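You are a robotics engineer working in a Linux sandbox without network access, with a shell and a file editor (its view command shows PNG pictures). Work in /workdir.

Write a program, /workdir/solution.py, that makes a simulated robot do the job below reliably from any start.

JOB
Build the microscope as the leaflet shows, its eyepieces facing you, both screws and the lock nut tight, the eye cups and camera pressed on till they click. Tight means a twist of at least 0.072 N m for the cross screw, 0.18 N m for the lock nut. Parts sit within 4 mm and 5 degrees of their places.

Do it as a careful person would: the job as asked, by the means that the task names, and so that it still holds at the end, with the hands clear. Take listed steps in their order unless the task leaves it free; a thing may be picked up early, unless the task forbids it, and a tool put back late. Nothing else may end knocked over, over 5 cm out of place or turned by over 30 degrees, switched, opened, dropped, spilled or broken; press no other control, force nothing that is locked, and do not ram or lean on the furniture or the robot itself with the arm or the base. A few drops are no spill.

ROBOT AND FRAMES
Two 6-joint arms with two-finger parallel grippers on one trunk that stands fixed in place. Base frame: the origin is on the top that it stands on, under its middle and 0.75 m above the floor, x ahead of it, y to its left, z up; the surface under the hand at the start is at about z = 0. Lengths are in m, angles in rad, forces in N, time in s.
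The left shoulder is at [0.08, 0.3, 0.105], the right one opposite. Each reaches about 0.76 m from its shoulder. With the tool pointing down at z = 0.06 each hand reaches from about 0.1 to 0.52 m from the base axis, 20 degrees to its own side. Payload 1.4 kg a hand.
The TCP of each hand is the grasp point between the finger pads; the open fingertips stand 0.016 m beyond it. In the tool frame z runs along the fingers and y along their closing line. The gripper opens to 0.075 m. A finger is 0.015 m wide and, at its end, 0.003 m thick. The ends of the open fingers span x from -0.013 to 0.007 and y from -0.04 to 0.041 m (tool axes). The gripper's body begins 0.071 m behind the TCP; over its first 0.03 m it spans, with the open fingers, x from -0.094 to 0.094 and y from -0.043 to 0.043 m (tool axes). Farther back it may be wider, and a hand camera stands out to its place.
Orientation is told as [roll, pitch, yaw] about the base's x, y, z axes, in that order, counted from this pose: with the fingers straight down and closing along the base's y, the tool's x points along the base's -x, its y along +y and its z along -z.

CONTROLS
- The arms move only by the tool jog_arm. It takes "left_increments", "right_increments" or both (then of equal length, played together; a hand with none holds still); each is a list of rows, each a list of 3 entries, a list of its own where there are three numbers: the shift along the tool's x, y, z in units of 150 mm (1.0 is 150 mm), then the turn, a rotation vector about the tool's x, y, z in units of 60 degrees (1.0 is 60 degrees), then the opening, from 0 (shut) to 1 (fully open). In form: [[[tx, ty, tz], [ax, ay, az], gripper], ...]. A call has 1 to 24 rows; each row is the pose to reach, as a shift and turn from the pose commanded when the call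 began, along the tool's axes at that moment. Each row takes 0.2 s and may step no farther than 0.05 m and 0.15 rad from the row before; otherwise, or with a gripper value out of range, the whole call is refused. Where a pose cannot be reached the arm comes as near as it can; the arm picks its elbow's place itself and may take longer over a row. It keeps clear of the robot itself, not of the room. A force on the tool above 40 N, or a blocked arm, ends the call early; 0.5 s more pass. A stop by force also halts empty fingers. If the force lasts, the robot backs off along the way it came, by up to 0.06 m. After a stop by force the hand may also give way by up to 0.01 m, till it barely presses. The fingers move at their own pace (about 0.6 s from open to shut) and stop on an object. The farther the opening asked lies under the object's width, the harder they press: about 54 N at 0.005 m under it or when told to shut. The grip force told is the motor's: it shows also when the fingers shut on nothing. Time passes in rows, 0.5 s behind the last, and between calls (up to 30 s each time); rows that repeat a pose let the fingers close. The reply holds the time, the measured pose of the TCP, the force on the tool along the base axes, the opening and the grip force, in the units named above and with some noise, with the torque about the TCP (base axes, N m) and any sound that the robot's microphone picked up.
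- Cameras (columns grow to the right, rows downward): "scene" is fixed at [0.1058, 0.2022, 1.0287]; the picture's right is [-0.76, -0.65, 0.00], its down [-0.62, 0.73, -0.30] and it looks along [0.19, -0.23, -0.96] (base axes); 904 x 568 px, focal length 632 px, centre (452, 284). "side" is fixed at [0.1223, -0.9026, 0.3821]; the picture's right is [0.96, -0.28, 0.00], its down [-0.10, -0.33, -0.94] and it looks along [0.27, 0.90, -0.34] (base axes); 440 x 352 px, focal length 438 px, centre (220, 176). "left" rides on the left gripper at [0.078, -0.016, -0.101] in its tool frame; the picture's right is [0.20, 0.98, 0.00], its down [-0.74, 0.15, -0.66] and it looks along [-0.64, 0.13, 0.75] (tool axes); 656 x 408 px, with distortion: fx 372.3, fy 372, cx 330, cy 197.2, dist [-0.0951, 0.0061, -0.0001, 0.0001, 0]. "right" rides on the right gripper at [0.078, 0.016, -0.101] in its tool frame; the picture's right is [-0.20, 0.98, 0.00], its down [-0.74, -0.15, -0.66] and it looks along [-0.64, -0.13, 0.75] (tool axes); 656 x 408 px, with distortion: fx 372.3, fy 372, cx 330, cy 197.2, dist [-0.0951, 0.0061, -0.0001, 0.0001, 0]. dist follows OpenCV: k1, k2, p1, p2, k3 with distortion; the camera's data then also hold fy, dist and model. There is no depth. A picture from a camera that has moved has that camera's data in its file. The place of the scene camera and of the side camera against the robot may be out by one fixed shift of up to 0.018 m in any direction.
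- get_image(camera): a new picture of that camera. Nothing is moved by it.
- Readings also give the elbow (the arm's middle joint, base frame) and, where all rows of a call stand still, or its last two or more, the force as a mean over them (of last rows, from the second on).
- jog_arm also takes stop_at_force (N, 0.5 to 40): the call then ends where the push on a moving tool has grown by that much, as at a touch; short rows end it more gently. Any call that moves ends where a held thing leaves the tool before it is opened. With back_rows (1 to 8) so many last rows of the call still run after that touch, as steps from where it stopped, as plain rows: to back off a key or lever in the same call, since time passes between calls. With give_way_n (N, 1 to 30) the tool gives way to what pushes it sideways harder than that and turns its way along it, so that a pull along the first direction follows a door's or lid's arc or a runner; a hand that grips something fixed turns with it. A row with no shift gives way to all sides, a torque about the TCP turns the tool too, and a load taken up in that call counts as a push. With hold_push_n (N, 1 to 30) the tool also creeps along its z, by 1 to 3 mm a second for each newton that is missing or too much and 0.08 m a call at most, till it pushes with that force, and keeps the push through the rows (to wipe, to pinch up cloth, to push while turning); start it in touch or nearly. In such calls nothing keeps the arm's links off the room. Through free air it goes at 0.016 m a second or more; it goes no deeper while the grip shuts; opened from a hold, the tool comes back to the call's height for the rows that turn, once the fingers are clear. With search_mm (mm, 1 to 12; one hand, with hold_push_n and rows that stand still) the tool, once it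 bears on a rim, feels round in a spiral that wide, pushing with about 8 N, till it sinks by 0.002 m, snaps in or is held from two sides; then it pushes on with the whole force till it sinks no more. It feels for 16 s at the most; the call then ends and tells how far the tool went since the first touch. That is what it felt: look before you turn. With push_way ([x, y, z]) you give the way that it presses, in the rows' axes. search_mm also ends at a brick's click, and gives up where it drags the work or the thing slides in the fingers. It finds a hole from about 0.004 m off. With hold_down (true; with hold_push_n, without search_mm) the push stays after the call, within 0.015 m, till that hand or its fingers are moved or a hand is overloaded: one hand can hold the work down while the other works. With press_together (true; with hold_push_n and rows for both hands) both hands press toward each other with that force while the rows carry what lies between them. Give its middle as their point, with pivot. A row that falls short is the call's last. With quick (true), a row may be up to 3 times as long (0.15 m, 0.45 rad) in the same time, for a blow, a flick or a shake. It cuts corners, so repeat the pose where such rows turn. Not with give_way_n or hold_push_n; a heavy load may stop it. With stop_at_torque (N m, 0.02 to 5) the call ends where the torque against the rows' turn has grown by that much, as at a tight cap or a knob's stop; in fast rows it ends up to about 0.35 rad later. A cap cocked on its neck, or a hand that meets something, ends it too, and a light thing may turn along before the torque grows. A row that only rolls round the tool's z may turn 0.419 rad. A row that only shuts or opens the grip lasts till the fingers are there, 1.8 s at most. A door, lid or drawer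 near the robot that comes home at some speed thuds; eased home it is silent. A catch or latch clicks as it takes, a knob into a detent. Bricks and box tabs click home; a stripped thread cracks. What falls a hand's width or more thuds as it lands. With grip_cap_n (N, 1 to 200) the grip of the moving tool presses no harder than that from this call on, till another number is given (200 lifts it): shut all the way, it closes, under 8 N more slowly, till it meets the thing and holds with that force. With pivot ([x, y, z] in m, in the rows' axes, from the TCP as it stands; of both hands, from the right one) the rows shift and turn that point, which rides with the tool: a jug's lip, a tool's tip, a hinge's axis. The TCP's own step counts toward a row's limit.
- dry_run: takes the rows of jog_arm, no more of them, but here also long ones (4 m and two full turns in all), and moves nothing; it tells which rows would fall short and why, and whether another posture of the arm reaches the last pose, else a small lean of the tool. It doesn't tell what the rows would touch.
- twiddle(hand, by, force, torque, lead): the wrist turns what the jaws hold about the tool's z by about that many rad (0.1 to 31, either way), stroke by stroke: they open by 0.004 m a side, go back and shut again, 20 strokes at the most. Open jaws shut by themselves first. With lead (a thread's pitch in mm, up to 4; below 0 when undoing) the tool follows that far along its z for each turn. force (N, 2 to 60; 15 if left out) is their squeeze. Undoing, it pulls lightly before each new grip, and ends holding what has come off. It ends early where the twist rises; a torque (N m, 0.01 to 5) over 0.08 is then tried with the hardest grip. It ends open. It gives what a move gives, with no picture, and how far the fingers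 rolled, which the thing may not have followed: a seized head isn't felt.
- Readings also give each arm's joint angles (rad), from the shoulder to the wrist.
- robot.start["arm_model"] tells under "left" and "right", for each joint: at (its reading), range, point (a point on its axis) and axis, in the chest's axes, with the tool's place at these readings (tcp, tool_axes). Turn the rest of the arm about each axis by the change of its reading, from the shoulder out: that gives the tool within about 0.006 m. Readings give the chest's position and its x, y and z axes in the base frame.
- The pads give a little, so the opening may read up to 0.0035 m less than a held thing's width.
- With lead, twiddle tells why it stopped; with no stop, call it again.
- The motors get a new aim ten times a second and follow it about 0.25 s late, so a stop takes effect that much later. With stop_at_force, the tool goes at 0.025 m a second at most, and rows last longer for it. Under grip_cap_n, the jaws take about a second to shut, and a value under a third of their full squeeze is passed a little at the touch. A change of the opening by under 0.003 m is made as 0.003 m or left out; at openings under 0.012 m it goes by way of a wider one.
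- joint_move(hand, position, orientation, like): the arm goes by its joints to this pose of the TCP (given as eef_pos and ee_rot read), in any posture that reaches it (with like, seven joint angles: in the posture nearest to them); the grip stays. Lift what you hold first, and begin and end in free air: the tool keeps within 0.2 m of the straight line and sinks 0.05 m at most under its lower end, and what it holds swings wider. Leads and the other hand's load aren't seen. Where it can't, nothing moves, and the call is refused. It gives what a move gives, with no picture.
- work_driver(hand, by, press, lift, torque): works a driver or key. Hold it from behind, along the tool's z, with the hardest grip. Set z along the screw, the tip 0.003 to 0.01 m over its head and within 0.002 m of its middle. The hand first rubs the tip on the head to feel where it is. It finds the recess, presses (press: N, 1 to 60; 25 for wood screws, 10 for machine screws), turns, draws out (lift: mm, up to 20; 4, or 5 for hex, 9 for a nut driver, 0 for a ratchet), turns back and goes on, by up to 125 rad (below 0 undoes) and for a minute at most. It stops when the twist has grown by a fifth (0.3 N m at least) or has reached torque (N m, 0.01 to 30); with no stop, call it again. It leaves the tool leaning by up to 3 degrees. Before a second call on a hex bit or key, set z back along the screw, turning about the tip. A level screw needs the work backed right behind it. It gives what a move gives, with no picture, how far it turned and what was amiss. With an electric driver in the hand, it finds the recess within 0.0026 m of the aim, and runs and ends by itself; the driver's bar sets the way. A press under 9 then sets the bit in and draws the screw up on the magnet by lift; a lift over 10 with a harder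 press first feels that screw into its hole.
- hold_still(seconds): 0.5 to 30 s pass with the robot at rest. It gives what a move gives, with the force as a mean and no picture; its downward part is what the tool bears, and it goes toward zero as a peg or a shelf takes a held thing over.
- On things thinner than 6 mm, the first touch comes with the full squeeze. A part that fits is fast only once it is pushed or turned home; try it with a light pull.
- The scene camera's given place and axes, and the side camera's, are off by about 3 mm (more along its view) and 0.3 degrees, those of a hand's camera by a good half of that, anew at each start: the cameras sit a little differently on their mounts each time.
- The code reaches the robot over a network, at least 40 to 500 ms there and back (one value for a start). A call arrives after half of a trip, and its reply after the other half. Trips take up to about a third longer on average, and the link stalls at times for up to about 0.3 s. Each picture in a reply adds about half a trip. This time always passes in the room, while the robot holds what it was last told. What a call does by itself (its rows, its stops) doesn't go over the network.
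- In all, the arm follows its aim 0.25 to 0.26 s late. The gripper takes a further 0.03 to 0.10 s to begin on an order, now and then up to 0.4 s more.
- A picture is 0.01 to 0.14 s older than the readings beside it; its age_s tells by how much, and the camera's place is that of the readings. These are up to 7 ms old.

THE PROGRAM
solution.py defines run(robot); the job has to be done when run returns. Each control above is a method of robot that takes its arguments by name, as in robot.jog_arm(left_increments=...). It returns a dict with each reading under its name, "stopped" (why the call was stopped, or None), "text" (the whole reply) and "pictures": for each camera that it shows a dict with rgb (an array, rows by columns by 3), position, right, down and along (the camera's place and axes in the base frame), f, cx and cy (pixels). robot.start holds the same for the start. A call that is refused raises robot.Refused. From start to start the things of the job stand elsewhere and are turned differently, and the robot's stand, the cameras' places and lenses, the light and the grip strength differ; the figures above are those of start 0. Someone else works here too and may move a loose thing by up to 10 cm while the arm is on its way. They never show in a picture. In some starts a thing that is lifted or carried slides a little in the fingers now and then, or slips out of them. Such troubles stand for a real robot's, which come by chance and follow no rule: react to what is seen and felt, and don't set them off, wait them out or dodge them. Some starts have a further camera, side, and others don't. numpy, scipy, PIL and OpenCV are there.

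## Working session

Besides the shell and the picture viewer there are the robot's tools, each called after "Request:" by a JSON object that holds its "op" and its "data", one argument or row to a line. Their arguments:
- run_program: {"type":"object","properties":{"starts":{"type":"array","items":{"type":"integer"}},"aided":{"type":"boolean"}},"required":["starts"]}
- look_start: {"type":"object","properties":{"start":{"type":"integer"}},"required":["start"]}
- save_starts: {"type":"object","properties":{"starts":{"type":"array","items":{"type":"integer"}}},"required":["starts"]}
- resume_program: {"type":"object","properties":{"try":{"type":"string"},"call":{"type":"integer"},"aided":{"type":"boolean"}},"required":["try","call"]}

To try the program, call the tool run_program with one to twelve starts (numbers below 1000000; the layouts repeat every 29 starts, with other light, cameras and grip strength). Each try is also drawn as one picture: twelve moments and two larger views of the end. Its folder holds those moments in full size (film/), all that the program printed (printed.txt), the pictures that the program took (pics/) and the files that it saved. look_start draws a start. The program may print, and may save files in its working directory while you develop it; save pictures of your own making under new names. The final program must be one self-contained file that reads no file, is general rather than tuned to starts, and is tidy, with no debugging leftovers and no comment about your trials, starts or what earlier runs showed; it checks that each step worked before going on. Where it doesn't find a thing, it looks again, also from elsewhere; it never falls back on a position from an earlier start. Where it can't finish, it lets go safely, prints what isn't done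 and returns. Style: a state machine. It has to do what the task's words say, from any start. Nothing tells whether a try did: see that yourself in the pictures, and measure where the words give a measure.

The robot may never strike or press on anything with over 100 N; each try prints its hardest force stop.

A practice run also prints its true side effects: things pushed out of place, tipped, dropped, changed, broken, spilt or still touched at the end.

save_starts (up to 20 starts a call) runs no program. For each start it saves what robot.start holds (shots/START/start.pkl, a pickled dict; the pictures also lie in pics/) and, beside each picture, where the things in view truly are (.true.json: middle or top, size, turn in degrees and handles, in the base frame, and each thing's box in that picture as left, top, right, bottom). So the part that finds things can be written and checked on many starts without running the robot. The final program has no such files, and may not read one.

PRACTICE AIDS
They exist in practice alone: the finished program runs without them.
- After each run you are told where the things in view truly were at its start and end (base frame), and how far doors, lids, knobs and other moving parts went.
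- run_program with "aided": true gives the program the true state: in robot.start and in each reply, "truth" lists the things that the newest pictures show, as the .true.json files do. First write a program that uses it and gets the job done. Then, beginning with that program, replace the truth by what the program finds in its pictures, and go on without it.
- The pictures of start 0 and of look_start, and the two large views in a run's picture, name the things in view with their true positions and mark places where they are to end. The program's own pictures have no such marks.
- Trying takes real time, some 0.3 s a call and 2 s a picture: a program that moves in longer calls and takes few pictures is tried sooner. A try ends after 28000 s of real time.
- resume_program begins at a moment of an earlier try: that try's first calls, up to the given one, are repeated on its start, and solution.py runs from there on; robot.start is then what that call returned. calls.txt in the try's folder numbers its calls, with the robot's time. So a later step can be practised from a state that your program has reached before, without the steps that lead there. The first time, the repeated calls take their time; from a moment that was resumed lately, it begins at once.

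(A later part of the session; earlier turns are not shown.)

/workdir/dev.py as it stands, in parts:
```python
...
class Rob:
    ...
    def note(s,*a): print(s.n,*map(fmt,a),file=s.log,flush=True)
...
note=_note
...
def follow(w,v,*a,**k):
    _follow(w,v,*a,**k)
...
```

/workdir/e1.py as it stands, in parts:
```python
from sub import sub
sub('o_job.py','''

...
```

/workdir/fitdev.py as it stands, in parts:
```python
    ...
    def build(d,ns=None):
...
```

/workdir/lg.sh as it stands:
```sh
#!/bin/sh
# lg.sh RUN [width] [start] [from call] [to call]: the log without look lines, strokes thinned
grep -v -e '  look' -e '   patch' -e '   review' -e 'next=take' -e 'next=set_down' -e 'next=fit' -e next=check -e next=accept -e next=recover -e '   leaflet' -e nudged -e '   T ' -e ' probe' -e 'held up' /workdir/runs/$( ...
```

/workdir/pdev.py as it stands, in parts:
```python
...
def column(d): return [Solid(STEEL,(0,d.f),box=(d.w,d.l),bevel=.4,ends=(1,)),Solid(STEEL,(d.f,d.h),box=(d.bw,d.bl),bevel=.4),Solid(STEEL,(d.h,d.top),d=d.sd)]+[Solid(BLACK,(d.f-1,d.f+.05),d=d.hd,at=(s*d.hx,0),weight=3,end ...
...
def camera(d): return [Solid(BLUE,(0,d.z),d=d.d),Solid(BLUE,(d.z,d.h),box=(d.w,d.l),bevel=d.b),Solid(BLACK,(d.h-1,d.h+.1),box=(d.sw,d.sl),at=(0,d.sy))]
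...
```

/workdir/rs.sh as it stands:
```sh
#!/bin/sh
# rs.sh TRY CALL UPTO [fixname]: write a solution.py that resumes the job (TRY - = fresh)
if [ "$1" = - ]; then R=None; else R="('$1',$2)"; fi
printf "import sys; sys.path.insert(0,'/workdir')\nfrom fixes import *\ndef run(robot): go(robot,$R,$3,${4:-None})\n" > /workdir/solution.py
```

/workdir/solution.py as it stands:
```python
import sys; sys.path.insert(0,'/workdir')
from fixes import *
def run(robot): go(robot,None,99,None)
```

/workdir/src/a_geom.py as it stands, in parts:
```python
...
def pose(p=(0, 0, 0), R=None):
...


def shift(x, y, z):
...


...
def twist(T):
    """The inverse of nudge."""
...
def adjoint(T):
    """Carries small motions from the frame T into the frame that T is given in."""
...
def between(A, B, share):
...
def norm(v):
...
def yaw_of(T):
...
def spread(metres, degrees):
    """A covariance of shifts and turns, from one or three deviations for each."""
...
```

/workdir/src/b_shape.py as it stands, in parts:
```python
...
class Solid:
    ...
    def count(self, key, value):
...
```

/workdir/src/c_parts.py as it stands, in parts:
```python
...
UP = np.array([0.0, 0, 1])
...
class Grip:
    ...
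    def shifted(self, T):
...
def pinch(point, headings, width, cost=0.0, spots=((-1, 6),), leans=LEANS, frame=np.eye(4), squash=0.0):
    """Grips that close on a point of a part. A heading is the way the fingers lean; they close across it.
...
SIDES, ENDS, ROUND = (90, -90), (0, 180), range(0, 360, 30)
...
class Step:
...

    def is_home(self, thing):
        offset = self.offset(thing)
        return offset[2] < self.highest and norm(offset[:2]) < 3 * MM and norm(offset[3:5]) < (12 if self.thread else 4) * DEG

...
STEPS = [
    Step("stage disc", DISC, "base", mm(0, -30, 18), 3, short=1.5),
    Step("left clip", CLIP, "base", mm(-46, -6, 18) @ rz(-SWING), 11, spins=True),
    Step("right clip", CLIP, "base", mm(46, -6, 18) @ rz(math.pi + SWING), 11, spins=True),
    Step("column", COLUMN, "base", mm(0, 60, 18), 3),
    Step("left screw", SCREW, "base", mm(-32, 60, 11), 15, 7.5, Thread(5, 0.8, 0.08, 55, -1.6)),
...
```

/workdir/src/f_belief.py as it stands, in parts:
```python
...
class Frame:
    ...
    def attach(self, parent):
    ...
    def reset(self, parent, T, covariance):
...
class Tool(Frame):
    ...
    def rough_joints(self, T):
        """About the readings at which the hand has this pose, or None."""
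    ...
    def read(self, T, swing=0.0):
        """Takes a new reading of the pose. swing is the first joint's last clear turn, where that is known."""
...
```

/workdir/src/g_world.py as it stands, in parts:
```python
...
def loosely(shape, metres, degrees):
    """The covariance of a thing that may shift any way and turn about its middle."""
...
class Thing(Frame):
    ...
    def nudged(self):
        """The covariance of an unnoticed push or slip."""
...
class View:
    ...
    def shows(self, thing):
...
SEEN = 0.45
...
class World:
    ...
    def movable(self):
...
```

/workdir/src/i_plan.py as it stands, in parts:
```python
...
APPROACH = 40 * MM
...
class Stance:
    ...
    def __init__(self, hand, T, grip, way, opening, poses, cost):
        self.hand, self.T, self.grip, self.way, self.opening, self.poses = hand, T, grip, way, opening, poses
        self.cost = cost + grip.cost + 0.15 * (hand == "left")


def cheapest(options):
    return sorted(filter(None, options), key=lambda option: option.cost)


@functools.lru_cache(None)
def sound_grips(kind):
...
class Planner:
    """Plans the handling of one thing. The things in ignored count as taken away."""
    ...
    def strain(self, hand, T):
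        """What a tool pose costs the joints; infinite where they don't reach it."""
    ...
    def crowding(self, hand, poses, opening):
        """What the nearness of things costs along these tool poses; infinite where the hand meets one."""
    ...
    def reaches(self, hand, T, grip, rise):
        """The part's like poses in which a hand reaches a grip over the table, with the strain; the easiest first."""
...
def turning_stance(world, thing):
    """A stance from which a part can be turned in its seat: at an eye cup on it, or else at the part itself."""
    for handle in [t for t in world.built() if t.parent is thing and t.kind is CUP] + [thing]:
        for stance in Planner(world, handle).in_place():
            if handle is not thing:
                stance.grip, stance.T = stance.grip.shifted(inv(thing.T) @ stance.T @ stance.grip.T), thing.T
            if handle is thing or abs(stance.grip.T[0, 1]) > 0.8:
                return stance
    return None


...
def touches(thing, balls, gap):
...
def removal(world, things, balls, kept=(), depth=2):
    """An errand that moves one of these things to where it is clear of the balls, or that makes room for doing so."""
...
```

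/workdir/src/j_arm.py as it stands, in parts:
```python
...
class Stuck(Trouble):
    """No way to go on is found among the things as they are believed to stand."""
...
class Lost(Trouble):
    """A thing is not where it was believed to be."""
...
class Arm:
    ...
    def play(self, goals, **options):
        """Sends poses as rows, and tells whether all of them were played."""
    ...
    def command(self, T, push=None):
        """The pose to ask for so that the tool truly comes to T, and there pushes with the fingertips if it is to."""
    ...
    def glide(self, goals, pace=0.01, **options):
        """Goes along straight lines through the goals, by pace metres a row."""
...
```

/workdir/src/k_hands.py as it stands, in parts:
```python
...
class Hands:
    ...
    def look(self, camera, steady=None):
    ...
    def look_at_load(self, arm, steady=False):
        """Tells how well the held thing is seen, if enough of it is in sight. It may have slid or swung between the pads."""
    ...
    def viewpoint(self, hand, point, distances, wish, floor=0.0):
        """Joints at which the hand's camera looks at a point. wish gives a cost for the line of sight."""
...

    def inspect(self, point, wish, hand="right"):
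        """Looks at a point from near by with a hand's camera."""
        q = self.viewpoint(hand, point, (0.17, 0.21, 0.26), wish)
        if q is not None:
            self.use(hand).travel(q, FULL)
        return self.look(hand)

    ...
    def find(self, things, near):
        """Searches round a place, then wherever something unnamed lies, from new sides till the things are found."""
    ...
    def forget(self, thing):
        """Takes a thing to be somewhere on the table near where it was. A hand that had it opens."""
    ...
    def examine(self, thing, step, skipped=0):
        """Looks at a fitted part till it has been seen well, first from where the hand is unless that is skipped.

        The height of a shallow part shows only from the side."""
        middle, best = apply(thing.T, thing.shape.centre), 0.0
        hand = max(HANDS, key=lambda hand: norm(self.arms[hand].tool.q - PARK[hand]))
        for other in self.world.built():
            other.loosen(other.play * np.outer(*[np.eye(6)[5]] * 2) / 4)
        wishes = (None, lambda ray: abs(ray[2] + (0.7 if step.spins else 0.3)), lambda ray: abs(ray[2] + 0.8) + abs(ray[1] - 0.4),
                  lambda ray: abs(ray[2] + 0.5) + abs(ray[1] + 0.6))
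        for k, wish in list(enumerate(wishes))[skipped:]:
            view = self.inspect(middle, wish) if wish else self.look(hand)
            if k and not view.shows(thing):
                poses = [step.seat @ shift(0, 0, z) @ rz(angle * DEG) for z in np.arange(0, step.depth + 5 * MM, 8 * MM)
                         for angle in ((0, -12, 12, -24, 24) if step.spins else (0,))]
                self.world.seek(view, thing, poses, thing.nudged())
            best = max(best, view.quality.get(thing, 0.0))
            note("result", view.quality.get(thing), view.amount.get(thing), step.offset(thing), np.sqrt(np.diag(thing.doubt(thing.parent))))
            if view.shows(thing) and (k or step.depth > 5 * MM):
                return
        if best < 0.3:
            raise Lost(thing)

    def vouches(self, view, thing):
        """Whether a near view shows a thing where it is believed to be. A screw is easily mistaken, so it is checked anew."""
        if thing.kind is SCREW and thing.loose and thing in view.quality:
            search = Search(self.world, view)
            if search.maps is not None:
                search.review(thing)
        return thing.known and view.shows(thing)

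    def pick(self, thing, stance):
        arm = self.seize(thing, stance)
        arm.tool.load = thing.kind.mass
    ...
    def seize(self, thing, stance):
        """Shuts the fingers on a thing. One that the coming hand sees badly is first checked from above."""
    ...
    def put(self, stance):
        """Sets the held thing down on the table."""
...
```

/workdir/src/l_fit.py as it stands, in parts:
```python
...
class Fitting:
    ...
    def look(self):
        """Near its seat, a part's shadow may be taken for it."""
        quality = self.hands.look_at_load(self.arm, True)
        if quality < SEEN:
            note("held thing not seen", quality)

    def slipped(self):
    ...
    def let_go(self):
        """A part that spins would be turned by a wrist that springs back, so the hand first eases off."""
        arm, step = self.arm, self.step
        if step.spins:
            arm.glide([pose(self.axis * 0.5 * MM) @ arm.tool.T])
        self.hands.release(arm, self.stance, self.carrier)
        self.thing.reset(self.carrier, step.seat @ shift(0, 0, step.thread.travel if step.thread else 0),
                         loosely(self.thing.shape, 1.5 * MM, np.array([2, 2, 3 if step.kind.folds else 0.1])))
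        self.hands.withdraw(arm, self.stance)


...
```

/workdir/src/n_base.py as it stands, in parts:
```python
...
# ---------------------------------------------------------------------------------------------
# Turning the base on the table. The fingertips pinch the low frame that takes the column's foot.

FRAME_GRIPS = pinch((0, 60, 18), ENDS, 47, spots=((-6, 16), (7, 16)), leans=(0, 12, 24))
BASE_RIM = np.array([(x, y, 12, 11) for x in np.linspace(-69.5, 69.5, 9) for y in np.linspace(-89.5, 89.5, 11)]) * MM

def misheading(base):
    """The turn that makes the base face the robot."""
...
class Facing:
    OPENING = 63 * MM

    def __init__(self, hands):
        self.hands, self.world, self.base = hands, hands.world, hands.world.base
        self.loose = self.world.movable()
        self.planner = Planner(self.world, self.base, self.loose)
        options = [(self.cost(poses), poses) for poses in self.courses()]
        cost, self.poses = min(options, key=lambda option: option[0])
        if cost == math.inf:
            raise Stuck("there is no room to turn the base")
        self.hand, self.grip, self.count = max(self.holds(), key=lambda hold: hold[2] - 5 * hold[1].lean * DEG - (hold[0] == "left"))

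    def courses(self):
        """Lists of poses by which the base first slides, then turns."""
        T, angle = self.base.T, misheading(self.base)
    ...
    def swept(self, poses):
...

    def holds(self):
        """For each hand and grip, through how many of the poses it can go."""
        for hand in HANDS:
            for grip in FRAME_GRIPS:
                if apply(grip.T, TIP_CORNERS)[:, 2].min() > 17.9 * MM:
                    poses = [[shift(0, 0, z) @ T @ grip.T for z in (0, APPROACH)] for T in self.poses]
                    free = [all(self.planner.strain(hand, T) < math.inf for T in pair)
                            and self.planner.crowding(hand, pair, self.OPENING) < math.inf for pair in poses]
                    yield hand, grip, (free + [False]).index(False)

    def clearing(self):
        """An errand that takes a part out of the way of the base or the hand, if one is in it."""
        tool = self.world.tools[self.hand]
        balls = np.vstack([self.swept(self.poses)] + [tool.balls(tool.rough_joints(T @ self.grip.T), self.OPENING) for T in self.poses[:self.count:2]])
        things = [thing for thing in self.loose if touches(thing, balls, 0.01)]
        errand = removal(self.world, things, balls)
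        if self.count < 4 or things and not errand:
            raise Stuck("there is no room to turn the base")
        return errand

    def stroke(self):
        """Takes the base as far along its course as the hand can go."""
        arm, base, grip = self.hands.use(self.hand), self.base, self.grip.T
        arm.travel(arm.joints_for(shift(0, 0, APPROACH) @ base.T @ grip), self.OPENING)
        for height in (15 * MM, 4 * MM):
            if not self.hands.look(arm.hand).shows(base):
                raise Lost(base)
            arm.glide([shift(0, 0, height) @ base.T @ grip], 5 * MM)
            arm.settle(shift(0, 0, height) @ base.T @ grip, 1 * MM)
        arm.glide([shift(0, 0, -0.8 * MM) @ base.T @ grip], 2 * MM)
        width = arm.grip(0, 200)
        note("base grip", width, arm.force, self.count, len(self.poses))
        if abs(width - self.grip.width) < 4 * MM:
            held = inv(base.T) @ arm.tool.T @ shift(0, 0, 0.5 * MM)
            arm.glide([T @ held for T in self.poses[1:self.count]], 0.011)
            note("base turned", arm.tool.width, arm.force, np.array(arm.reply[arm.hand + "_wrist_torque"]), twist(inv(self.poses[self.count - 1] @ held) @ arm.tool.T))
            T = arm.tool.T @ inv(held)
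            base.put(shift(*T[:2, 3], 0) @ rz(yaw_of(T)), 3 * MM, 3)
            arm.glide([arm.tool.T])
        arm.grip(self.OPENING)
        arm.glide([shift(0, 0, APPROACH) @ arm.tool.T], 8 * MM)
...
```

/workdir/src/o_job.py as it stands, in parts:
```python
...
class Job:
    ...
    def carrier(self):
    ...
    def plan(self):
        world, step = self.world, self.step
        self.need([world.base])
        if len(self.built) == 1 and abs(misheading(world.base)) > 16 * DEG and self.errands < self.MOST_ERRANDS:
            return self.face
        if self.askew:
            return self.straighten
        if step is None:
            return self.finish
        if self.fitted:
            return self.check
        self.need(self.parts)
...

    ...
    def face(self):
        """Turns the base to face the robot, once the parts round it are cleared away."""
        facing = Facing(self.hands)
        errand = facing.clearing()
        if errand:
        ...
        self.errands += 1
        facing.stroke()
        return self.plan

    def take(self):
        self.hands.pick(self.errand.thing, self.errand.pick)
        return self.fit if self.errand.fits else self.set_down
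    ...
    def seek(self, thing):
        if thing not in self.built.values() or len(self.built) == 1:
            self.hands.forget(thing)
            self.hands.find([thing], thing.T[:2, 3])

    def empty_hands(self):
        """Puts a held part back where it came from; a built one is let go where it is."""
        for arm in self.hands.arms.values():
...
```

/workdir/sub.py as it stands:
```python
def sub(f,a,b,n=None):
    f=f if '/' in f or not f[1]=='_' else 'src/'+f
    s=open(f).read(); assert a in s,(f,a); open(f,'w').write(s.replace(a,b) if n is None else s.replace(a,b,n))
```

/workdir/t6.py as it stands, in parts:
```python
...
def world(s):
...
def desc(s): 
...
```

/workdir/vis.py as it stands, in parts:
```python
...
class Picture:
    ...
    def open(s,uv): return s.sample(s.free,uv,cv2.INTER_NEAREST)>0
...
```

```bash
cd /workdir; python3 - <<'E'
from sub import sub
s=open('src/n_base.py').read()
i=s.index('    def holds(self):')
s=s[:i]+'''    def holds(self):
        """The stances at the column with nearly level fingers, each with the number of poses that the hand can follow."""
        near, back = Planner(self.world, self.column, self.loose), inv(self.base.T)

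        def free(stance, T):
            poses = [T @ back @ X for X in stance.poses[-4::3]]
            return (all(self.planner.strain(stance.hand, X) < math.inf for X in poses)
                    and self.planner.crowding(stance.hand, poses, stance.opening) < math.inf)

        for hand in HANDS:
            for grip in (grip for grip in near.grips if grip.lean > 40 and grip.T[2, 3] < 0.1):
                for option in near.reaches(hand, self.column.T, grip, UP * MM):
                    stance = near.stance(hand, self.column.T, grip, UP * MM, [option])
                    if stance:
                        yield stance.against(self.column), next((k for k, T in enumerate(self.poses) if not free(stance, T)), len(self.poses))

    def clearing(self):
        """An errand that takes a part out of the way of the base or the hand, if one is in it."""
        tool, held = self.world.tools[self.stance.hand], self.column.local @ self.stance.grip.T
        balls = np.vstack([self.swept(self.poses)] + [tool.balls(tool.rough_joints(T @ held), self.stance.opening) for T in self.poses[:self.count:2]])
        things = [thing for thing in self.loose if touches(thing, balls, 0.01)]
        errand = removal(self.world, things, balls)
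        if things and not errand:
            raise Stuck("there is no room to turn the base")
        return errand

    def stroke(self):
        """Takes the base as far along its course as the hand can go, bearing a part of its weight."""
        base, seat = self.base, self.column.local
        arm = self.hands.seize(self.column, self.stance)
        self.column.reset(base, seat, self.column.play)
        held, way = inv(base.T) @ arm.tool.T, base.T[:3, :3].T @ self.stance.way
        poses = [between(A, B, s) for A, B in zip(self.poses, self.poses[1:self.count]) for s in (0.5, 1)]
        rows = [arm.command(T @ held, UP * min(2 + 2 * k, self.LIFT)) for k, T in enumerate(self.poses[:1] * 2 + poses)]
        arm.play(rows + rows[-1:])
        note("base turned", arm.tool.width, arm.force, np.array(arm.reply[arm.hand + "_wrist_torque"]), twist(inv(self.poses[self.count - 1] @ held) @ arm.tool.T))
        T = arm.tool.T @ inv(held)
        base.put(shift(*T[:2, 3], 0) @ rz(yaw_of(T)), 4 * MM, 4)
        arm.glide([base.T @ held] * 2)
        arm.grip(self.stance.opening)
        arm.glide([pose(base.T[:3, :3] @ way * APPROACH) @ arm.tool.T], 8 * MM)
        self.hands.look(arm.hand)
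        view = self.hands.inspect(base.T[:3, 3], lambda ray: ray[2], arm.hand, (0.3, 0.35, 0.26))
        if not view.shows(base):
            self.world.seek(view, base, self.poses[:self.count], base.nudged())
        if not view.shows(base):
            raise Lost(base)
'''
s=s.replace('''The fingertips pinch the low frame that takes the column's foot.''','''The column, once screwed on, is the handle.''')
s=s.replace('''FRAME_GRIPS = pinch((0, 60, 18), ENDS, 47, spots=((-6, 16), (7, 16)), leans=(0, 12, 24))
''','')
s=s.replace('''    OPENING = 63 * MM

    def __init__(self, hands):
        self.hands, self.world, self.base = hands, hands.world, hands.world.base
        self.loose = self.world.movable()
        self.planner = Planner(self.world, self.base, self.loose)
''','''    LIFT = 7

    def __init__(self, hands, column):
        self.hands, self.world, self.base, self.column = hands, hands.world, hands.world.base, column
        self.loose = self.world.movable()
        self.planner = Planner(self.world, column, self.loose + self.world.built())
''')
s=s.replace('''        if cost == math.inf:
            raise Stuck("there is no room to turn the base")
        self.hand, self.grip, self.count = max(self.holds(), key=lambda hold: hold[2] - 5 * hold[1].lean * DEG - (hold[0] == "left"))
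''','''        self.stance, self.count = max(self.holds(), key=lambda hold: hold[1] + 0.05 * hold[0].grip.lean - hold[0].cost, default=(None, 0))
        note("facing", cost, len(self.poses), self.count, self.stance and desc(self.stance))
        if cost == math.inf or self.count < min(4, len(self.poses)):
            raise Stuck("there is no room to turn the base")
''')
open('src/n_base.py','w').write(s)
sub('i_plan.py','''        self.cost = cost + grip.cost + 0.15 * (hand == "left")
''','''        self.cost = cost + grip.cost + 0.15 * (hand == "left")

    def against(self, thing):
        """The same stance, taken as a grip on this thing in its present pose."""
        stance = copy.copy(self)
        stance.grip, stance.T = self.grip.shifted(inv(thing.T) @ self.T @ self.grip.T), thing.T
        return stance
''')
sub('i_plan.py','''            if handle is not thing:
                stance.grip, stance.T = stance.grip.shifted(inv(thing.T) @ stance.T @ stance.grip.T), thing.T
            if handle is thing or abs(stance.grip.T[0, 1]) > 0.8:
                return stance
''','''            stance = stance.against(thing)
            if handle is thing or abs(stance.grip.T[0, 1]) > 0.8:
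                return stance
''')
sub('k_hands.py','''    def inspect(self, point, wish, hand="right"):
        """Looks at a point from near by with a hand's camera."""
        q = self.viewpoint(hand, point, (0.17, 0.21, 0.26), wish)
''','''    def inspect(self, point, wish, hand="right", distances=(0.17, 0.21, 0.26)):
        """Looks at a point from near by with a hand's camera."""
        q = self.viewpoint(hand, point, distances, wish)
''')
sub('k_hands.py','''        """Looks at a fitted part till it has been seen well, first from where the hand is unless that is skipped.
''','''        """Looks at a fitted part till it has been seen well, first from where the hand is unless that is skipped. Tells how well.
''')
sub('k_hands.py','''            if view.shows(thing) and (k or step.depth > 5 * MM):
                return
        if best < 0.3:
            raise Lost(thing)
''','''            if view.shows(thing) and (k or step.depth > 5 * MM):
                break
        if best < 0.3:
            raise Lost(thing)
        return best

    def finds_in_seat(self, thing, step, carrier):
        """Whether a part that was lost over its seat has dropped into it."""
        step.place(thing, carrier)
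        with contextlib.suppress(Lost):
            if self.examine(thing, step, 1) > 0.6:
                return True
        self.forget(thing)
        return False
''')
sub('c_parts.py','''    def is_home(self, thing):
''','''    def place(self, thing, carrier):
        """Takes a part to lie about as it does when it is let go in its seat."""
        A = adjoint(pose(thing.shape.centre))
        doubt = A @ spread(1.5 * MM, np.array([2, 2, 3 if self.kind.folds else 0.1])) @ A.T
        thing.reset(carrier, self.seat @ shift(0, 0, self.thread.travel if self.thread else 0), doubt)
        thing.known = True

    def is_home(self, thing):
''')
sub('l_fit.py','''        self.thing.reset(self.carrier, step.seat @ shift(0, 0, step.thread.travel if step.thread else 0),
                         loosely(self.thing.shape, 1.5 * MM, np.array([2, 2, 3 if step.kind.folds else 0.1])))
''','''        step.place(self.thing, self.carrier)
''')
sub('o_job.py','''        if len(self.built) == 1 and abs(misheading(world.base)) > 16 * DEG and self.errands < self.MOST_ERRANDS:
''','''        if step is FACING_STEP and not self.fitted and abs(misheading(world.base)) > 16 * DEG and self.errands < self.MOST_ERRANDS:
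''')
sub('o_job.py','''        facing = Facing(self.hands)
''','''        facing = Facing(self.hands, self.built["column"])
''')
sub('o_job.py','''        facing.stroke()
        return self.plan
''','''        facing.stroke()
        if abs(misheading(self.world.base)) < 16 * DEG:
            self.errands = self.troubles = 0
        return self.plan
''')
sub('o_job.py','''        if thing not in self.built.values() or len(self.built) == 1:
            self.hands.forget(thing)
            self.hands.find([thing], thing.T[:2, 3])
''','''        if thing not in self.built.values() or len(self.built) == 1:
            over_seat = thing.parent and thing in self.parts and norm((inv(self.carrier.T @ self.step.seat) @ thing.T)[:2, 3]) < 0.02
            self.hands.forget(thing)
            if not (over_seat and self.hands.finds_in_seat(thing, self.step, self.carrier)):
                self.hands.find([thing], thing.T[:2, 3])
''')
sub('n_base.py','''BASE_RIM =''','''FACING_STEP = next(step for step in STEPS if step.name == "right screw")
BASE_RIM =''')
E
cat > t39.py <<'E'
# facing plan offline
from dev import *
from t6 import world
for s in map(int,sys.argv[1:]):
    w=world(s); print('start',s,w.base.T[:2,3],yaw_of(w.base.T)/DEG)
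    for t in w.things[1:-2]: t.known=False
    built={'base':w.base}
    class H: world=w
    for step,t in list(zip(STEPS,w.things[1:]))[:5]:
        t.put(built[step.carrier].T@step.seat,1e-3,1); t.attach(built[step.carrier]); built[step.name]=t
    while abs(misheading(w.base))>16*DEG:
        t0=time.time(); F=Facing(H,built['column']); w.base.put(F.poses[F.count-1],1e-3,1); print('  ->',w.base.T[:2,3],yaw_of(w.base.T)/DEG,time.time()-t0)
E
python3 t39.py 7 18 23
```

```text
start 7 [ 0.4  -0.29] -1.0
facing 3.075 24 24 l c1.0 l72 w20 h-1 z81
  -> [ 0.37 -0.29] -90.0 0.32521772384643555
start 18 [ 0.4  -0.39] 0.0
facing 3.075 24 23 r c0.6 l57 w20 h0 z82
  -> [ 0.37 -0.39] -85.5 0.1006770133972168
start 23 [ 0.39 -0.08] 87.0
facing 3.975 42 29 r c0.7 l64 w20 h87 z82
  -> [ 0.37 -0.08] -30.999999999999993 0.35885119438171387
facing 2.575 14 14 r c0.7 l72 w24 h59 z81
  -> [ 0.37 -0.08] -89.99999999999999 0.2860226631164551
```

```bash
cd /workdir; head -22 src/a_geom.py; grep -n -B1 "note(" src/*.py | grep -E "^\S+-[0-9]+-.*:$" ; grep -n "note(.*look_at_load" src/*.py
```

```text
import collections
import contextlib
import copy
import functools
import math

import cv2
import numpy as np

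MM = 1e-3
DEG = math.pi / 180


# ---------------------------------------------------------------------------------------------
# Poses are 4 x 4 matrices.

def rotation(v):
    return cv2.Rodrigues(np.array(v, float))[0]


def rotvec(R):
    v = np.array([R[2, 1] - R[1, 2], R[0, 2] - R[2, 0], R[1, 0] - R[0, 1]]) / 2
src/g_world.py-196-            if wide.quality > max(best.quality + 0.15, 0.7 if steady else 0.55) and np.abs(moves).max() > 2.5:
src/h_find.py-220-        if found:
src/j_arm.py-111-            if len(tries) > 2 and 1 * MM < tries[-1][0] > 0.6 * tries[-3][0]:
src/l_fit.py-26-        if quality < SEEN:
src/m_turn.py-96-        if not held or norm(error) > 4 * MM or stopped and "torque" not in stopped:
src/o_job.py-49-            except (Trouble, self.robot.Refused) as trouble:
src/k_hands.py:248:        note("load", thing.kind.name, self.look_at_load(arm), twist(thing.local @ stance.grip.T))
```

```bash
cd /workdir; python3 - <<'E'
from sub import sub
sub('k_hands.py','''        note("load", thing.kind.name, self.look_at_load(arm), twist(thing.local @ stance.grip.T))
''','''        self.look_at_load(arm)
        note("load", thing.kind.name, twist(thing.local @ stance.grip.T))
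''')
sub('l_fit.py','''        quality = self.hands.look_at_load(self.arm, True)
        if quality < SEEN:
            note("held thing not seen", quality)
''','''        self.hands.look_at_load(self.arm, True)
''')
sub('h_find.py','''        if found:
            note("   patch", middle''','''        found and note("   patch", middle''')
E
cat > build.py <<'E'
# concatenates src/*.py into final.py (and into solution.py with -s), without the development notes
import os,re,sys,ast,collections
HEAD='''"""Builds the bench microscope of the leaflet.

Every part is a small solid model whose edges are fitted to the pictures. One Kalman filter holds the
poses of the parts and the errors of the arms and cameras. A planner picks grips, regrips and paths
that are clear of everything known, and the state machine in Job takes the leaflet's steps in order:
take a part, fit it, check it, tighten or press it, and recover when a check fails.
"""
'''
out=[]
for f in sorted(os.listdir('src')):
    if not f.endswith('.py'): continue
    s=open('src/'+f).read()
    s=re.sub(r'^from [a-z]_\w+ import \*\n','',s,flags=re.M)
    s=re.sub(r'^def (note|desc|checkpoint)\(.*\n(    .*\n)+\n*','',s,flags=re.M)
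    s=re.sub(r'^ +(\w+ and )?(note|checkpoint)\(.*\n','',s,flags=re.M)
    out.append(s.strip('\n'))
text=HEAD+'\n\n\n'.join(out)+'\n'
tree=ast.parse(text); compile(text,'final.py','exec')
open('final.py','w').write(text)
if '-s' in sys.argv: open('solution.py','w').write(text)
words=collections.Counter(re.findall(r'\w+',text))
defined={n.name for n in ast.walk(tree) if isinstance(n,(ast.FunctionDef,ast.ClassDef))}|{n.id for n in ast.walk(tree) if isinstance(n,ast.Name) and isinstance(n.ctx,ast.Store)}|{n.attr for n in ast.walk(tree) if isinstance(n,ast.Attribute) and isinstance(n.ctx,ast.Store)}
print(text.count('\n'),'lines; used once:',[d for d in defined if words[d]==1],'; long lines:',sum(len(l)>150 for l in text.split('\n')), '; notes:',words['note'],words['desc'])
for fn in ast.walk(tree):
    if isinstance(fn,ast.FunctionDef):
        st={n.id for n in ast.walk(fn) if isinstance(n,ast.Name) and isinstance(n.ctx,ast.Store)}|{a.arg for a in fn.args.args}; ld={n.id for n in ast.walk(fn) if isinstance(n,ast.Name) and isinstance(n.ctx,ast.Load)}
        if st-ld-{'_','self'}: print('unused in',fn.name,st-ld-{'_','self'})
E
python3 build.py
./rs.sh - 0 99
```

```text
2972 lines; used once: [] ; long lines: 2 ; notes: 0 0
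unused in clear_points {'y'}
unused in seek {'quality'}
```

Request:
{"op": "run_program", "data": {
  "starts": [1,2,3,4,7,23],
  "aided": true
}}

```text
start 1: the program ran to its end; ended at 2609 s after 1458 calls; force stops 0; side effects: none; picture: runs/057_start1/film.png
truly, at the start (base frame, m): microscope base middle [0.361, -0.376, 0.015], turned -92.0 degrees; stage disc middle [0.166, -0.244, 0.004], turned 85.0 degrees; stage clip middle [0.087, -0.442, 0.009], turned -126.0 degrees; stage clip middle [0.15, -0.45, 0.009], turned 165.0 degrees; upright column middle [0.607, -0.025, 0.089], turned -122.0 degrees; long spacer middle [0.137, -0.125, 0.035], turned 121.0 degrees; ring lamp middle [0.422, -0.201, 0.01], turned 177.0 degrees; short spacer middle [0.478, -0.041, 0.01], turned 79.0 degrees; focus arm middle [0.253, -0.194, 0.025], turned -179.0 degrees; zoom barrel middle [0.471, -0.511, 0.051], turned 90.0 degrees; binocular head middle [0.546, -0.698, 0.031], turned 175.0 degrees; eyepiece middle [0.214, -0.631, 0.022], turned -93.0 degrees; eyepiece middle [0.41, -0.546, 0.022], turned -99.0 degrees; camera tube middle [0.3, -0.55, 0.021], turned 162.0 degrees; cross screw middle [0.517, -0.628, 0.004], turned 10.0 degrees; cross screw middle [0.31, -0.627, 0.004], turned 24.0 degrees
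truly, at the end (base frame, m): microscope base middle [0.361, -0.376, 0.015], turned -92.0 degrees; stage disc middle [0.331, -0.376, 0.022], turned 83.0 degrees; stage clip middle [0.347, -0.41, 0.027], turned 117.0 degrees; stage clip middle [0.35, -0.342, 0.027], turned -120.0 degrees; upright column middle [0.421, -0.379, 0.107], turned 88.0 degrees; long spacer middle [0.421, -0.379, 0.061], turned 89.0 degrees; ring lamp middle [0.362, -0.377, 0.106], turned -92.0 degrees; short spacer middle [0.421, -0.379, 0.126], turned 88.0 degrees; focus arm middle [0.369, -0.377, 0.161], turned -92.0 degrees; zoom barrel middle [0.332, -0.376, 0.159], turned 106.0 degrees; binocular head middle [0.321, -0.376, 0.231], turned -90.0 degrees; eyepiece middle [0.287, -0.344, 0.253], turned -58.0 degrees; eyepiece middle [0.286, -0.407, 0.253], turned 104.0 degrees; camera tube middle [0.346, -0.376, 0.258], turned -163.0 degrees; cross screw middle [0.422, -0.347, 0.02], turned 76.0 degrees; lock nut middle [0.421, -0.379, 0.194], turned -95.0 degrees
Not done: the click of the camera.

start 2: the program ran to its end; ended at 3402 s after 1771 calls; force stops 0; side effects: none; picture: runs/057_start2/film.png
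truly, at the start (base frame, m): microscope base middle [0.368, -0.154, 0.015], turned -90.0 degrees; stage disc middle [0.139, -0.192, 0.004], turned 52.0 degrees; stage clip middle [0.283, -0.38, 0.009], turned 93.0 degrees; stage clip middle [0.242, -0.088, 0.009], turned 93.0 degrees; upright column middle [0.488, 0.021, 0.089], turned -89.0 degrees; long spacer middle [0.51, 0.161, 0.035], turned -71.0 degrees; ring lamp middle [0.401, 0.033, 0.01], turned -178.0 degrees; short spacer middle [0.38, 0.152, 0.01], turned -95.0 degrees; focus arm middle [0.282, 0.158, 0.025], turned 14.0 degrees; zoom barrel middle [0.473, -0.301, 0.051], turned -84.0 degrees; binocular head middle [0.498, -0.427, 0.031], turned -102.0 degrees; eyepiece middle [0.341, -0.317, 0.022], turned 136.0 degrees; eyepiece middle [0.373, -0.395, 0.022], turned -120.0 degrees; camera tube middle [0.24, -0.398, 0.021], turned 77.0 degrees; cross screw middle [0.234, -0.167, 0.004], turned 56.0 degrees; cross screw middle [0.184, -0.072, 0.004], turned 97.0 degrees
truly, at the end (base frame, m): microscope base middle [0.368, -0.154, 0.015], turned -90.0 degrees; stage disc middle [0.338, -0.155, 0.022], turned 50.0 degrees; stage clip middle [0.355, -0.121, 0.027], turned -118.0 degrees; stage clip middle [0.355, -0.188, 0.027], turned 117.0 degrees; upright column middle [0.428, -0.155, 0.107], turned 90.0 degrees; long spacer middle [0.428, -0.155, 0.061], turned -90.0 degrees; ring lamp middle [0.368, -0.155, 0.106], turned -90.0 degrees; short spacer middle [0.428, -0.155, 0.126], turned -90.0 degrees; focus arm middle [0.375, -0.155, 0.161], turned -90.0 degrees; zoom barrel middle [0.338, -0.155, 0.159], turned 171.0 degrees; binocular head middle [0.327, -0.155, 0.231], turned -89.0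 degrees; eyepiece middle [0.292, -0.124, 0.253], turned 81.0 degrees; eyepiece middle [0.293, -0.186, 0.253], turned -67.0 degrees; camera tube middle [0.352, -0.154, 0.258], turned 67.0 degrees; cross screw middle [0.428, -0.123, 0.02], turned 81.0 degrees; lock nut middle [0.428, -0.155, 0.194], turned 106.0 degrees
The microscope is built.

start 3: the program ran to its end; ended at 1783 s after 960 calls; force stops 0; side effects: none; picture: runs/057_start3/film.png
truly, at the start (base frame, m): microscope base middle [0.388, -0.411, 0.015], turned -89.0 degrees; stage disc middle [0.17, -0.297, 0.004], turned 13.0 degrees; stage clip middle [0.16, -0.217, 0.009], turned -175.0 degrees; stage clip middle [0.248, -0.411, 0.009], turned -48.0 degrees; upright column middle [0.28, -0.13, 0.089], turned 171.0 degrees; long spacer middle [0.481, -0.148, 0.035], turned 158.0 degrees; ring lamp middle [0.392, -0.19, 0.01], turned 180.0 degrees; short spacer middle [0.307, -0.242, 0.01], turned 119.0 degrees; focus arm middle [0.366, -0.034, 0.025], turned 92.0 degrees; zoom barrel middle [0.451, -0.562, 0.051], turned 102.0 degrees; binocular head middle [0.459, -0.66, 0.031], turned -88.0 degrees; eyepiece middle [0.484, -0.263, 0.022], turned 35.0 degrees; eyepiece middle [0.244, -0.621, 0.022], turned 145.0 degrees; camera tube middle [0.329, -0.602, 0.021], turned 30.0 degrees; cross screw middle [0.309, -0.671, 0.004], turned -39.0 degrees; cross screw middle [0.377, -0.581, 0.004], turned 171.0 degrees
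truly, at the end (base frame, m): microscope base middle [0.388, -0.411, 0.015], turned -89.0 degrees; stage disc middle [0.358, -0.411, 0.022], turned 119.0 degrees; stage clip middle [0.376, -0.444, 0.027], turned 118.0 degrees; stage clip middle [0.375, -0.377, 0.027], turned -116.0 degrees; upright column middle [0.448, -0.41, 0.107], turned 91.0 degrees; long spacer middle [0.448, -0.41, 0.061], turned 91.0 degrees; ring lamp middle [0.389, -0.411, 0.106], turned -89.0 degrees; short spacer middle [0.448, -0.41, 0.126], turned 91.0 degrees; focus arm middle [0.396, -0.411, 0.161], turned -89.0 degrees; zoom barrel middle [0.613, -0.724, 0.051], turned 87.0 degrees; binocular head middle [0.459, -0.66, 0.031], turned -88.0 degrees; eyepiece middle [0.484, -0.263, 0.022], turned 35.0 degrees; eyepiece middle [0.245, -0.621, 0.022], turned 145.0 degrees; camera tube middle [0.329, -0.602, 0.021], turned 30.0 degrees; cross screw middle [0.448, -0.378, 0.02], turned 80.0 degrees; cross screw middle [0.449, -0.442, 0.02], turned -145.0 degrees
Stopped because the lock nut is not in its place.
Not done: the lock nut, the zoom barrel, the binocular head, the left eyepiece, the right eyepiece, the left eye cup, the right eye cup, the camera tube, the camera.

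start 4: the program ran to its end; ended at 4822 s after 2162 calls; force stops 0; side effects: none; picture: runs/057_start4/film.png
truly, at the start (base frame, m): microscope base middle [0.365, -0.095, 0.015], turned -91.0 degrees; stage disc middle [0.155, 0.11, 0.004], turned 94.0 degrees; stage clip middle [0.193, 0.0, 0.009], turned -21.0 degrees; stage clip middle [0.145, -0.111, 0.009], turned 16.0 degrees; upright column middle [0.489, 0.126, 0.089], turned 88.0 degrees; long spacer middle [0.64, 0.157, 0.035], turned 70.0 degrees; ring lamp middle [0.372, 0.089, 0.01], turned 176.0 degrees; short spacer middle [0.36, 0.221, 0.01], turned 125.0 degrees; focus arm middle [0.264, 0.225, 0.025], turned 178.0 degrees; zoom barrel middle [0.422, -0.247, 0.051], turned -51.0 degrees; binocular head middle [0.517, -0.391, 0.031], turned -51.0 degrees; eyepiece middle [0.218, -0.065, 0.022], turned 22.0 degrees; eyepiece middle [0.153, -0.228, 0.022], turned 8.0 degrees; camera tube middle [0.362, -0.33, 0.021], turned 101.0 degrees; cross screw middle [0.242, 0.019, 0.004], turned 48.0 degrees; cross screw middle [0.311, -0.277, 0.004], turned 161.0 degrees
truly, at the end (base frame, m): microscope base middle [0.365, -0.095, 0.015], turned -91.0 degrees; stage disc middle [0.335, -0.095, 0.022], turned 152.0 degrees; stage clip middle [0.353, -0.061, 0.027], turned -119.0 degrees; stage clip middle [0.352, -0.129, 0.027], turned 117.0 degrees; upright column middle [0.425, -0.097, 0.107], turned -91.0 degrees; long spacer middle [0.425, -0.097, 0.061], turned 89.0 degrees; ring lamp middle [0.365, -0.096, 0.106], turned -91.0 degrees; short spacer middle [0.425, -0.097, 0.126], turned 89.0 degrees; focus arm middle [0.372, -0.096, 0.161], turned -91.0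 degrees; zoom barrel middle [0.335, -0.095, 0.159], turned 18.0 degrees; binocular head middle [0.326, -0.088, 0.231], turned -125.0 degrees; eyepiece middle [0.19, -0.015, 0.014], turned 159.0 degrees; eyepiece middle [0.316, -0.043, 0.253], turned 42.0 degrees; camera tube middle [0.362, -0.33, 0.021], turned 101.0 degrees; lock nut middle [0.425, -0.097, 0.194], turned 88.0 degrees; eye cup middle [0.268, -0.291, 0.008], turned 91.0 degrees
Stopped because no eyepiece is found.
Not done: the heading of the binocular head, the right eyepiece, the left eye cup, the right eye cup, the camera tube, the camera.

start 7: the program ran to its end; ended at 3020 s after 1078 calls; force stops 0; side effects: none; picture: runs/057_start7/film.png
truly, at the start (base frame, m): microscope base middle [0.399, -0.287, 0.015], turned -1.0 degrees; stage disc middle [0.187, -0.151, 0.004], turned -175.0 degrees; stage clip middle [0.263, -0.502, 0.009], turned 22.0 degrees; stage clip middle [0.264, -0.57, 0.009], turned 125.0 degrees; upright column middle [0.483, -0.125, 0.089], turned -108.0 degrees; long spacer middle [0.134, -0.029, 0.035], turned 86.0 degrees; ring lamp middle [0.491, 0.08, 0.01], turned -179.0 degrees; short spacer middle [0.625, 0.035, 0.01], turned 115.0 degrees; focus arm middle [0.326, -0.002, 0.025], turned -171.0 degrees; zoom barrel middle [0.483, -0.446, 0.051], turned 100.0 degrees; binocular head middle [0.428, -0.553, 0.031], turned 16.0 degrees; eyepiece middle [0.324, -0.133, 0.022], turned -114.0 degrees; eyepiece middle [0.335, -0.563, 0.022], turned 64.0 degrees; camera tube middle [0.279, -0.443, 0.021], turned 160.0 degrees; cross screw middle [0.217, -0.465, 0.004], turned 21.0 degrees; cross screw middle [0.426, -0.452, 0.004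], turned -70.0 degrees
truly, at the end (base frame, m): microscope base middle [0.399, -0.287, 0.015], turned -1.0 degrees; stage disc middle [0.398, -0.317, 0.022], turned 138.0 degrees; stage clip middle [0.365, -0.299, 0.027], turned -29.0 degrees; stage clip middle [0.432, -0.3, 0.027], turned -154.0 degrees; upright column middle [0.525, -0.042, 0.026], turned 58.0 degrees; long spacer middle [0.134, -0.029, 0.035], turned 86.0 degrees; ring lamp middle [0.491, 0.08, 0.01], turned -179.0 degrees; short spacer middle [0.625, 0.035, 0.01], turned 115.0 degrees; focus arm middle [0.326, -0.002, 0.025], turned -171.0 degrees; zoom barrel middle [0.483, -0.446, 0.051], turned 100.0 degrees; binocular head middle [0.428, -0.553, 0.031], turned 16.0 degrees; eyepiece middle [0.324, -0.133, 0.022], turned -114.0 degrees; eyepiece middle [0.335, -0.563, 0.022], turned 64.0 degrees; camera tube middle [0.368, -0.476, 0.021], turned 150.0 degrees; cross screw middle [0.217, -0.465, 0.004], turned 21.0 degrees; cross screw middle [0.426, -0.452, 0.004], turned -70.0 degrees
Stopped because no column is found.
Not done: the column, the left screw, the right screw, the long spacer, the ring lamp, the short spacer, the focus arm, the lock nut, the zoom barrel, the binocular head, the left eyepiece, the right eyepiece, the left eye cup, the right eye cup, the camera tube, the camera.

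start 23: the program ran to its end; ended at 6238 s after 2513 calls; force stops 0; side effects: none; picture: runs/057_start23/film.png
truly, at the start (base frame, m): microscope base middle [0.392, -0.076, 0.015], turned 87.0 degrees; stage disc middle [0.161, -0.093, 0.004], turned 43.0 degrees; stage clip middle [0.417, 0.111, 0.009], turned 86.0 degrees; stage clip middle [0.145, -0.158, 0.009], turned -178.0 degrees; upright column middle [0.589, 0.196, 0.089], turned -180.0 degrees; long spacer middle [0.529, 0.317, 0.035], turned 148.0 degrees; ring lamp middle [0.31, 0.122, 0.01], turned 176.0 degrees; short spacer middle [0.498, 0.149, 0.01], turned -169.0 degrees; focus arm middle [0.302, 0.264, 0.025], turned -87.0 degrees; zoom barrel middle [0.464, -0.221, 0.051], turned -118.0 degrees; binocular head middle [0.579, -0.42, 0.031], turned 89.0 degrees; eyepiece middle [0.431, -0.394, 0.022], turned 89.0 degrees; eyepiece middle [0.285, -0.29, 0.022], turned -64.0 degrees; camera tube middle [0.225, -0.337, 0.021], turned -64.0 degrees; lock nut middle [0.14, 0.086, 0.009], turned 56.0 degrees; eye cup middle [0.165, -0.263, 0.008], turned 173.0 degrees
truly, at the end (base frame, m): microscope base middle [0.387, -0.109, 0.015], turned -78.0 degrees; stage disc middle [0.358, -0.116, 0.022], turned -93.0 degrees; stage clip middle [0.381, -0.145, 0.027], turned 130.0 degrees; stage clip middle [0.377, -0.078, 0.027], turned -65.0 degrees; upright column middle [0.445, -0.096, 0.107], turned 102.0 degrees; long spacer middle [0.445, -0.097, 0.061], turned 101.0 degrees; ring lamp middle [0.387, -0.108, 0.106], turned -78.0 degrees; short spacer middle [0.445, -0.097, 0.126], turned 102.0 degrees; focus arm middle [0.394, -0.107, 0.161], turned -79.0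 degrees; zoom barrel middle [0.358, -0.115, 0.159], turned -98.0 degrees; binocular head middle [0.053, -0.144, 0.035], turned -166.0 degrees; eyepiece middle [0.09, -0.086, 0.014], turned 57.0 degrees; eyepiece middle [0.2, -0.317, 0.014], turned -67.0 degrees; camera tube middle [0.225, -0.338, 0.021], turned -64.0 degrees; lock nut middle [0.445, -0.097, 0.194], turned -83.0 degrees; eye cup middle [0.165, -0.263, 0.008], turned 173.0 degrees
Stopped because no eyepiece is found.
Not done: the heading of the left clip, the heading of the binocular head, the right eyepiece, the left eye cup, the right eye cup, the camera tube, the camera.
```

```bash
cd /workdir
for s in 1 2 3 4 7 23; do echo "== $s"; grep -E "TROUBLE|heard|Traceback" runs/057_start$s/log.txt | sed 's/TROUBLE //; s/; the commanded.*//' | cut -c1-80 | tr '\n' '|' | cut -c1-1500; echo; done
```

```text
== 1
40 the stage disc is not in its place|58 the stage disc is not in its place|65 the right arm was stopped on its way|719 the ring lamp does not come down on the table|724 the ring lamp does not come down on the table|831 the focus arm does not come down on the table|835 the focus arm does not come down on the table|1030 the stage clip is not in its place|1184    ! heard: snap|1254 the stage clip is not in its place|1257 the stage clip is not in its place|1260 the stage clip is not in its place|1263 the stage clip is not in its place|1271    ! heard: snap|1277 the stage clip is not in its place|1286 the camera tube is not in its place|1303 the camera tube has slid in the fingers|1380 the stage clip is not in its place|1383 the stage clip is not in its place|1386 the stage clip is not in its place|1389 the stage clip is not in its place|1451 the stage clip is not in its place|

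== 2
527 the long spacer has moved|661 the short spacer is not in its place|742 the focus arm is not in its place|989 the binocular head does not go in|1001 the binocular head has moved|1095 the stage clip is not in its place|1354    ! heard: snap|1376 the right arm does not reach|1395 the right arm does not reach|1438 the right arm does not reach|1450 the right arm does not reach|1474 the right arm does not reach|1488 the right arm does not reach|1554    ! heard: snap|1690    ! heard: snap|

== 3
108 the stage disc is not home|861 the lock nut is not in its place|867 the lock nut is not in its place|879 the lock nut is not in its place|885 the lock nut is not in its place|891 the lock nut is not in its place|897 the lock nut is not in its place|913 the lock nut is not in its place|919 the lock nut is not in its place|933 the lock nut is not in its place|939 the lock nut is not in its place|953 the lock nut is not in its place|959 the lock nut is not in its place|

== 4
40 the stage disc is not in its place|574 there is no way to get at the ring lamp|655 the ring lamp is not home|1050    ! heard: thud|1060 the eyepiece is not in its place|1311 the left arm does not reach|1335 the left arm does not reach|1361 the left arm does not reach|1381 the left arm does not reach|1407 the left eyepiece has slid in the fingers|1461 the left arm does not reach|1486 the left arm does not reach|1505 the left arm does not reach|1529 the left arm does not reach|1719 no eyepiece is found|2160 no eyepiece is found|

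== 7
114 the column is not in its place|418 no column is found|757 no column is found|1077 no column is found|

== 23
64 the stage disc is not home|470 the screw is not in its place|966 the focus arm is not in its place|1402 the right arm does not reach|1407 the stage clip is not in its place|1452    ! heard: thud|1463 the eyepiece is not in its place|1718 the binocular head is not in its place|1724 the binocular head is not in its place|1730 the binocular head is not in its place|1976 no eyepiece is found|2380    ! heard: thud, thud|2511 no eyepiece is found|
```

```bash
cd /workdir; ./lg.sh 57 200 7 90 116; awk '$1>=100 && $1<=114' runs/057_start7/log.txt | grep -E "look|sought" | cut -c1-160; echo; ./lg.sh 57 200 4 1030 1061; echo; ./lg.sh 57 200 23 1425 1464
```

```text
91 grip stage clip 0.0105 [-0.5 -0.0 0.2|-0.3 0.1 0.1]
95 load stage clip 0.6919 [0.4 -0.0 -0.3|0.0 -0.2 -0.0]
98 hover [0.1 -0.3 13.6|0.2 0.3 -0.1] [0.3 0.2 0.3|0.4 0.5 0.3] [-3.3 -0.1 -1.5]
100 seen [-0.7 0.1 -6.8|0.3 0.7 0.3] [0.5 -0.3 0.9]
102 home [-0.8 0.0 -0.6|0.2 0.4 0.3] [-2.7 0.3 2.8]
107 result 0.7892 99.99 [-0.3 -0.0 -0.1|-0.6 1.0 -0.1] [0.5 0.3 0.6|0.9 1.4 0.5]
107 == column next=plan t=223 cpu=20
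107 errand column column True l c0.9 l64 w24 h-18 z52 l c1.6 l64 w24 h-91 z52 b0.9 [0.398 -0.23]
114 TROUBLE the column is not in its place
100   look base:126/0.84 colum:153/0.85 clip:68/0.76 disc:57/0.88 barre:44/0.61 space:22/0.63
102   look base:116/0.79 colum:142/0.87 clip:45/0.70 disc:65/0.91 barre:22/0.45 space:23/0.70
107   look base:204/0.96 colum:183/0.83 barre:132/0.81 clip:100/0.79 disc:46/0.89 space:29/0.85
111   look base:179/0.92 arm:349/0.78 colum:200/0.81 eyepi:88/0.83 lamp:68/0.67 space:64/0.81
114   look colum:82/0.17

1034 hover [-0.3 -0.0 22.7|-0.2 0.3 0.1] [0.4 0.4 0.5|0.3 0.3 0.5] [0.2 2.7 2.3]
1036 seen [-0.4 -0.9 -2.6|0.5 -2.0 1.4] [-7.7 3.8 9.7]
1038 home [22.8 -0.3 4.0|0.5 -5.2 -3.3] [-5.7 1 7.3]
1045 hover [-0.2 0.2 23.2|-0.0 0.0 -0.1] [4.9 4.0 3.1|1.7 2.6 3.2] [1.5 -1.7 -2.5]
1046    ! the right tool went since the first touch: [0.0055, 0.0078, -0.0029] / stopped in row 2 (right hand): it sank and bears again, or is held from two sides
1047 seen [7.3 7.2 -41.6|1.6 -3.1 -2.6] [-1.4 0.8 1.7]
1049   sought eyepiece 0.4489 0.4478 [0.0 0.0 0.0|0.0 0.0 0.0]
1049 home [-0.3 0.5 -3.4|0.1 0.2 -0.0] [1.2 -3.9 -4.5]
1050    ! heard: thud
1053 result 0.2343 80.52 [0.0 0.0 0.0|0.0 0.0 0.0] [1.7 1.7 1.5|2.0 2.0 0.1]
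1055   sought eyepiece 0.1702 0.2645 [0.0 0.0 0.0|0.0 0.0 0.0]
1055 result 0.1702 94.62 [0.0 0.0 0.0|0.0 0.0 0.0] [1.7 1.7 1.5|2.0 2.0 0.1]
1057   sought eyepiece 0.0504 0.1379 [0.0 0.0 0.0|0.0 0.0 0.0]
1057 result 0.0504 96.59 [0.0 0.0 0.0|0.0 0.0 0.0] [1.7 1.7 1.5|2.0 2.0 0.1]
1060   sought eyepiece 0.1832 0.2333 [0.0 0.0 0.0|0.0 0.0 0.0]
1060 result 0.1832 85.4 [0.0 0.0 0.0|0.0 0.0 0.0] [1.7 1.7 1.5|2.0 2.0 0.1]
1060 TROUBLE the eyepiece is not in its place

1427 load eyepiece 0.7862 [0.1 0.1 -0.4|0.0 -0.3 0.0]
1433 hover [0.4 -1.4 23.7|0.1 0.1 -0.1] [0.4 0.3 0.4|0.3 0.3 0.5] [0.7 -1.1 -2.5]
1435 seen [2.8 -2.4 -0.8|-0.3 0.4 -0.4] [-2.5 -1.2 6.2]
1436    ! the right tool went since the first touch: [0.0007, -0.0021, -0.0025]
1437 seen [10.6 -2.0 -1.1|1.2 2.1 -5.2] [-5.1 -1.7 8.8]
1447 hover [-0.1 -0.8 23.6|-0.2 -0.0 0.1] [0.6 0.5 0.6|0.3 0.4 1.3] [-1.6 0 -1.9]
1448    ! the right tool went since the first touch: [0.0074, -0.0021, -0.0015] / stopped in row 2 (right hand): it sank and bears again, or is held from two sides
1449 seen [-5.3 -0.2 -9.9|-0.4 -1.0 -0.7] [1.9 -0.3 1.7]
1451   sought eyepiece 0.3523 0.3557 [0.0 0.0 0.0|0.0 0.0 0.0]
1451 home [1.2 2.8 -1.7|0.7 0.1 0.3] [2.2 0.3 3.7]
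1452    ! heard: thud
1455 result 0.252 96.75 [0.0 0.0 0.0|0.0 0.0 0.0] [1.7 1.7 1.5|2.0 2.0 0.1]
1458   sought eyepiece 0.2267 0.2949 [0.0 0.0 0.0|0.0 0.0 0.0]
1458 result 0.2267 85.99 [0.0 0.0 0.0|0.0 0.0 0.0] [1.7 1.7 1.5|2.0 2.0 0.1]
1460   sought eyepiece 0.2096 0.3106 [0.0 0.0 0.0|0.0 0.0 0.0]
1460 result 0.2096 76.95 [0.0 0.0 0.0|0.0 0.0 0.0] [1.7 1.7 1.5|2.0 2.0 0.1]
1463   sought eyepiece 0.158 0.2312 [0.0 0.0 0.0|0.0 0.0 0.0]
1463 result 0.158 90.57 [0.0 0.0 0.0|0.0 0.0 0.0] [1.7 1.7 1.5|2.0 2.0 0.1]
1463 TROUBLE the eyepiece is not in its place
```

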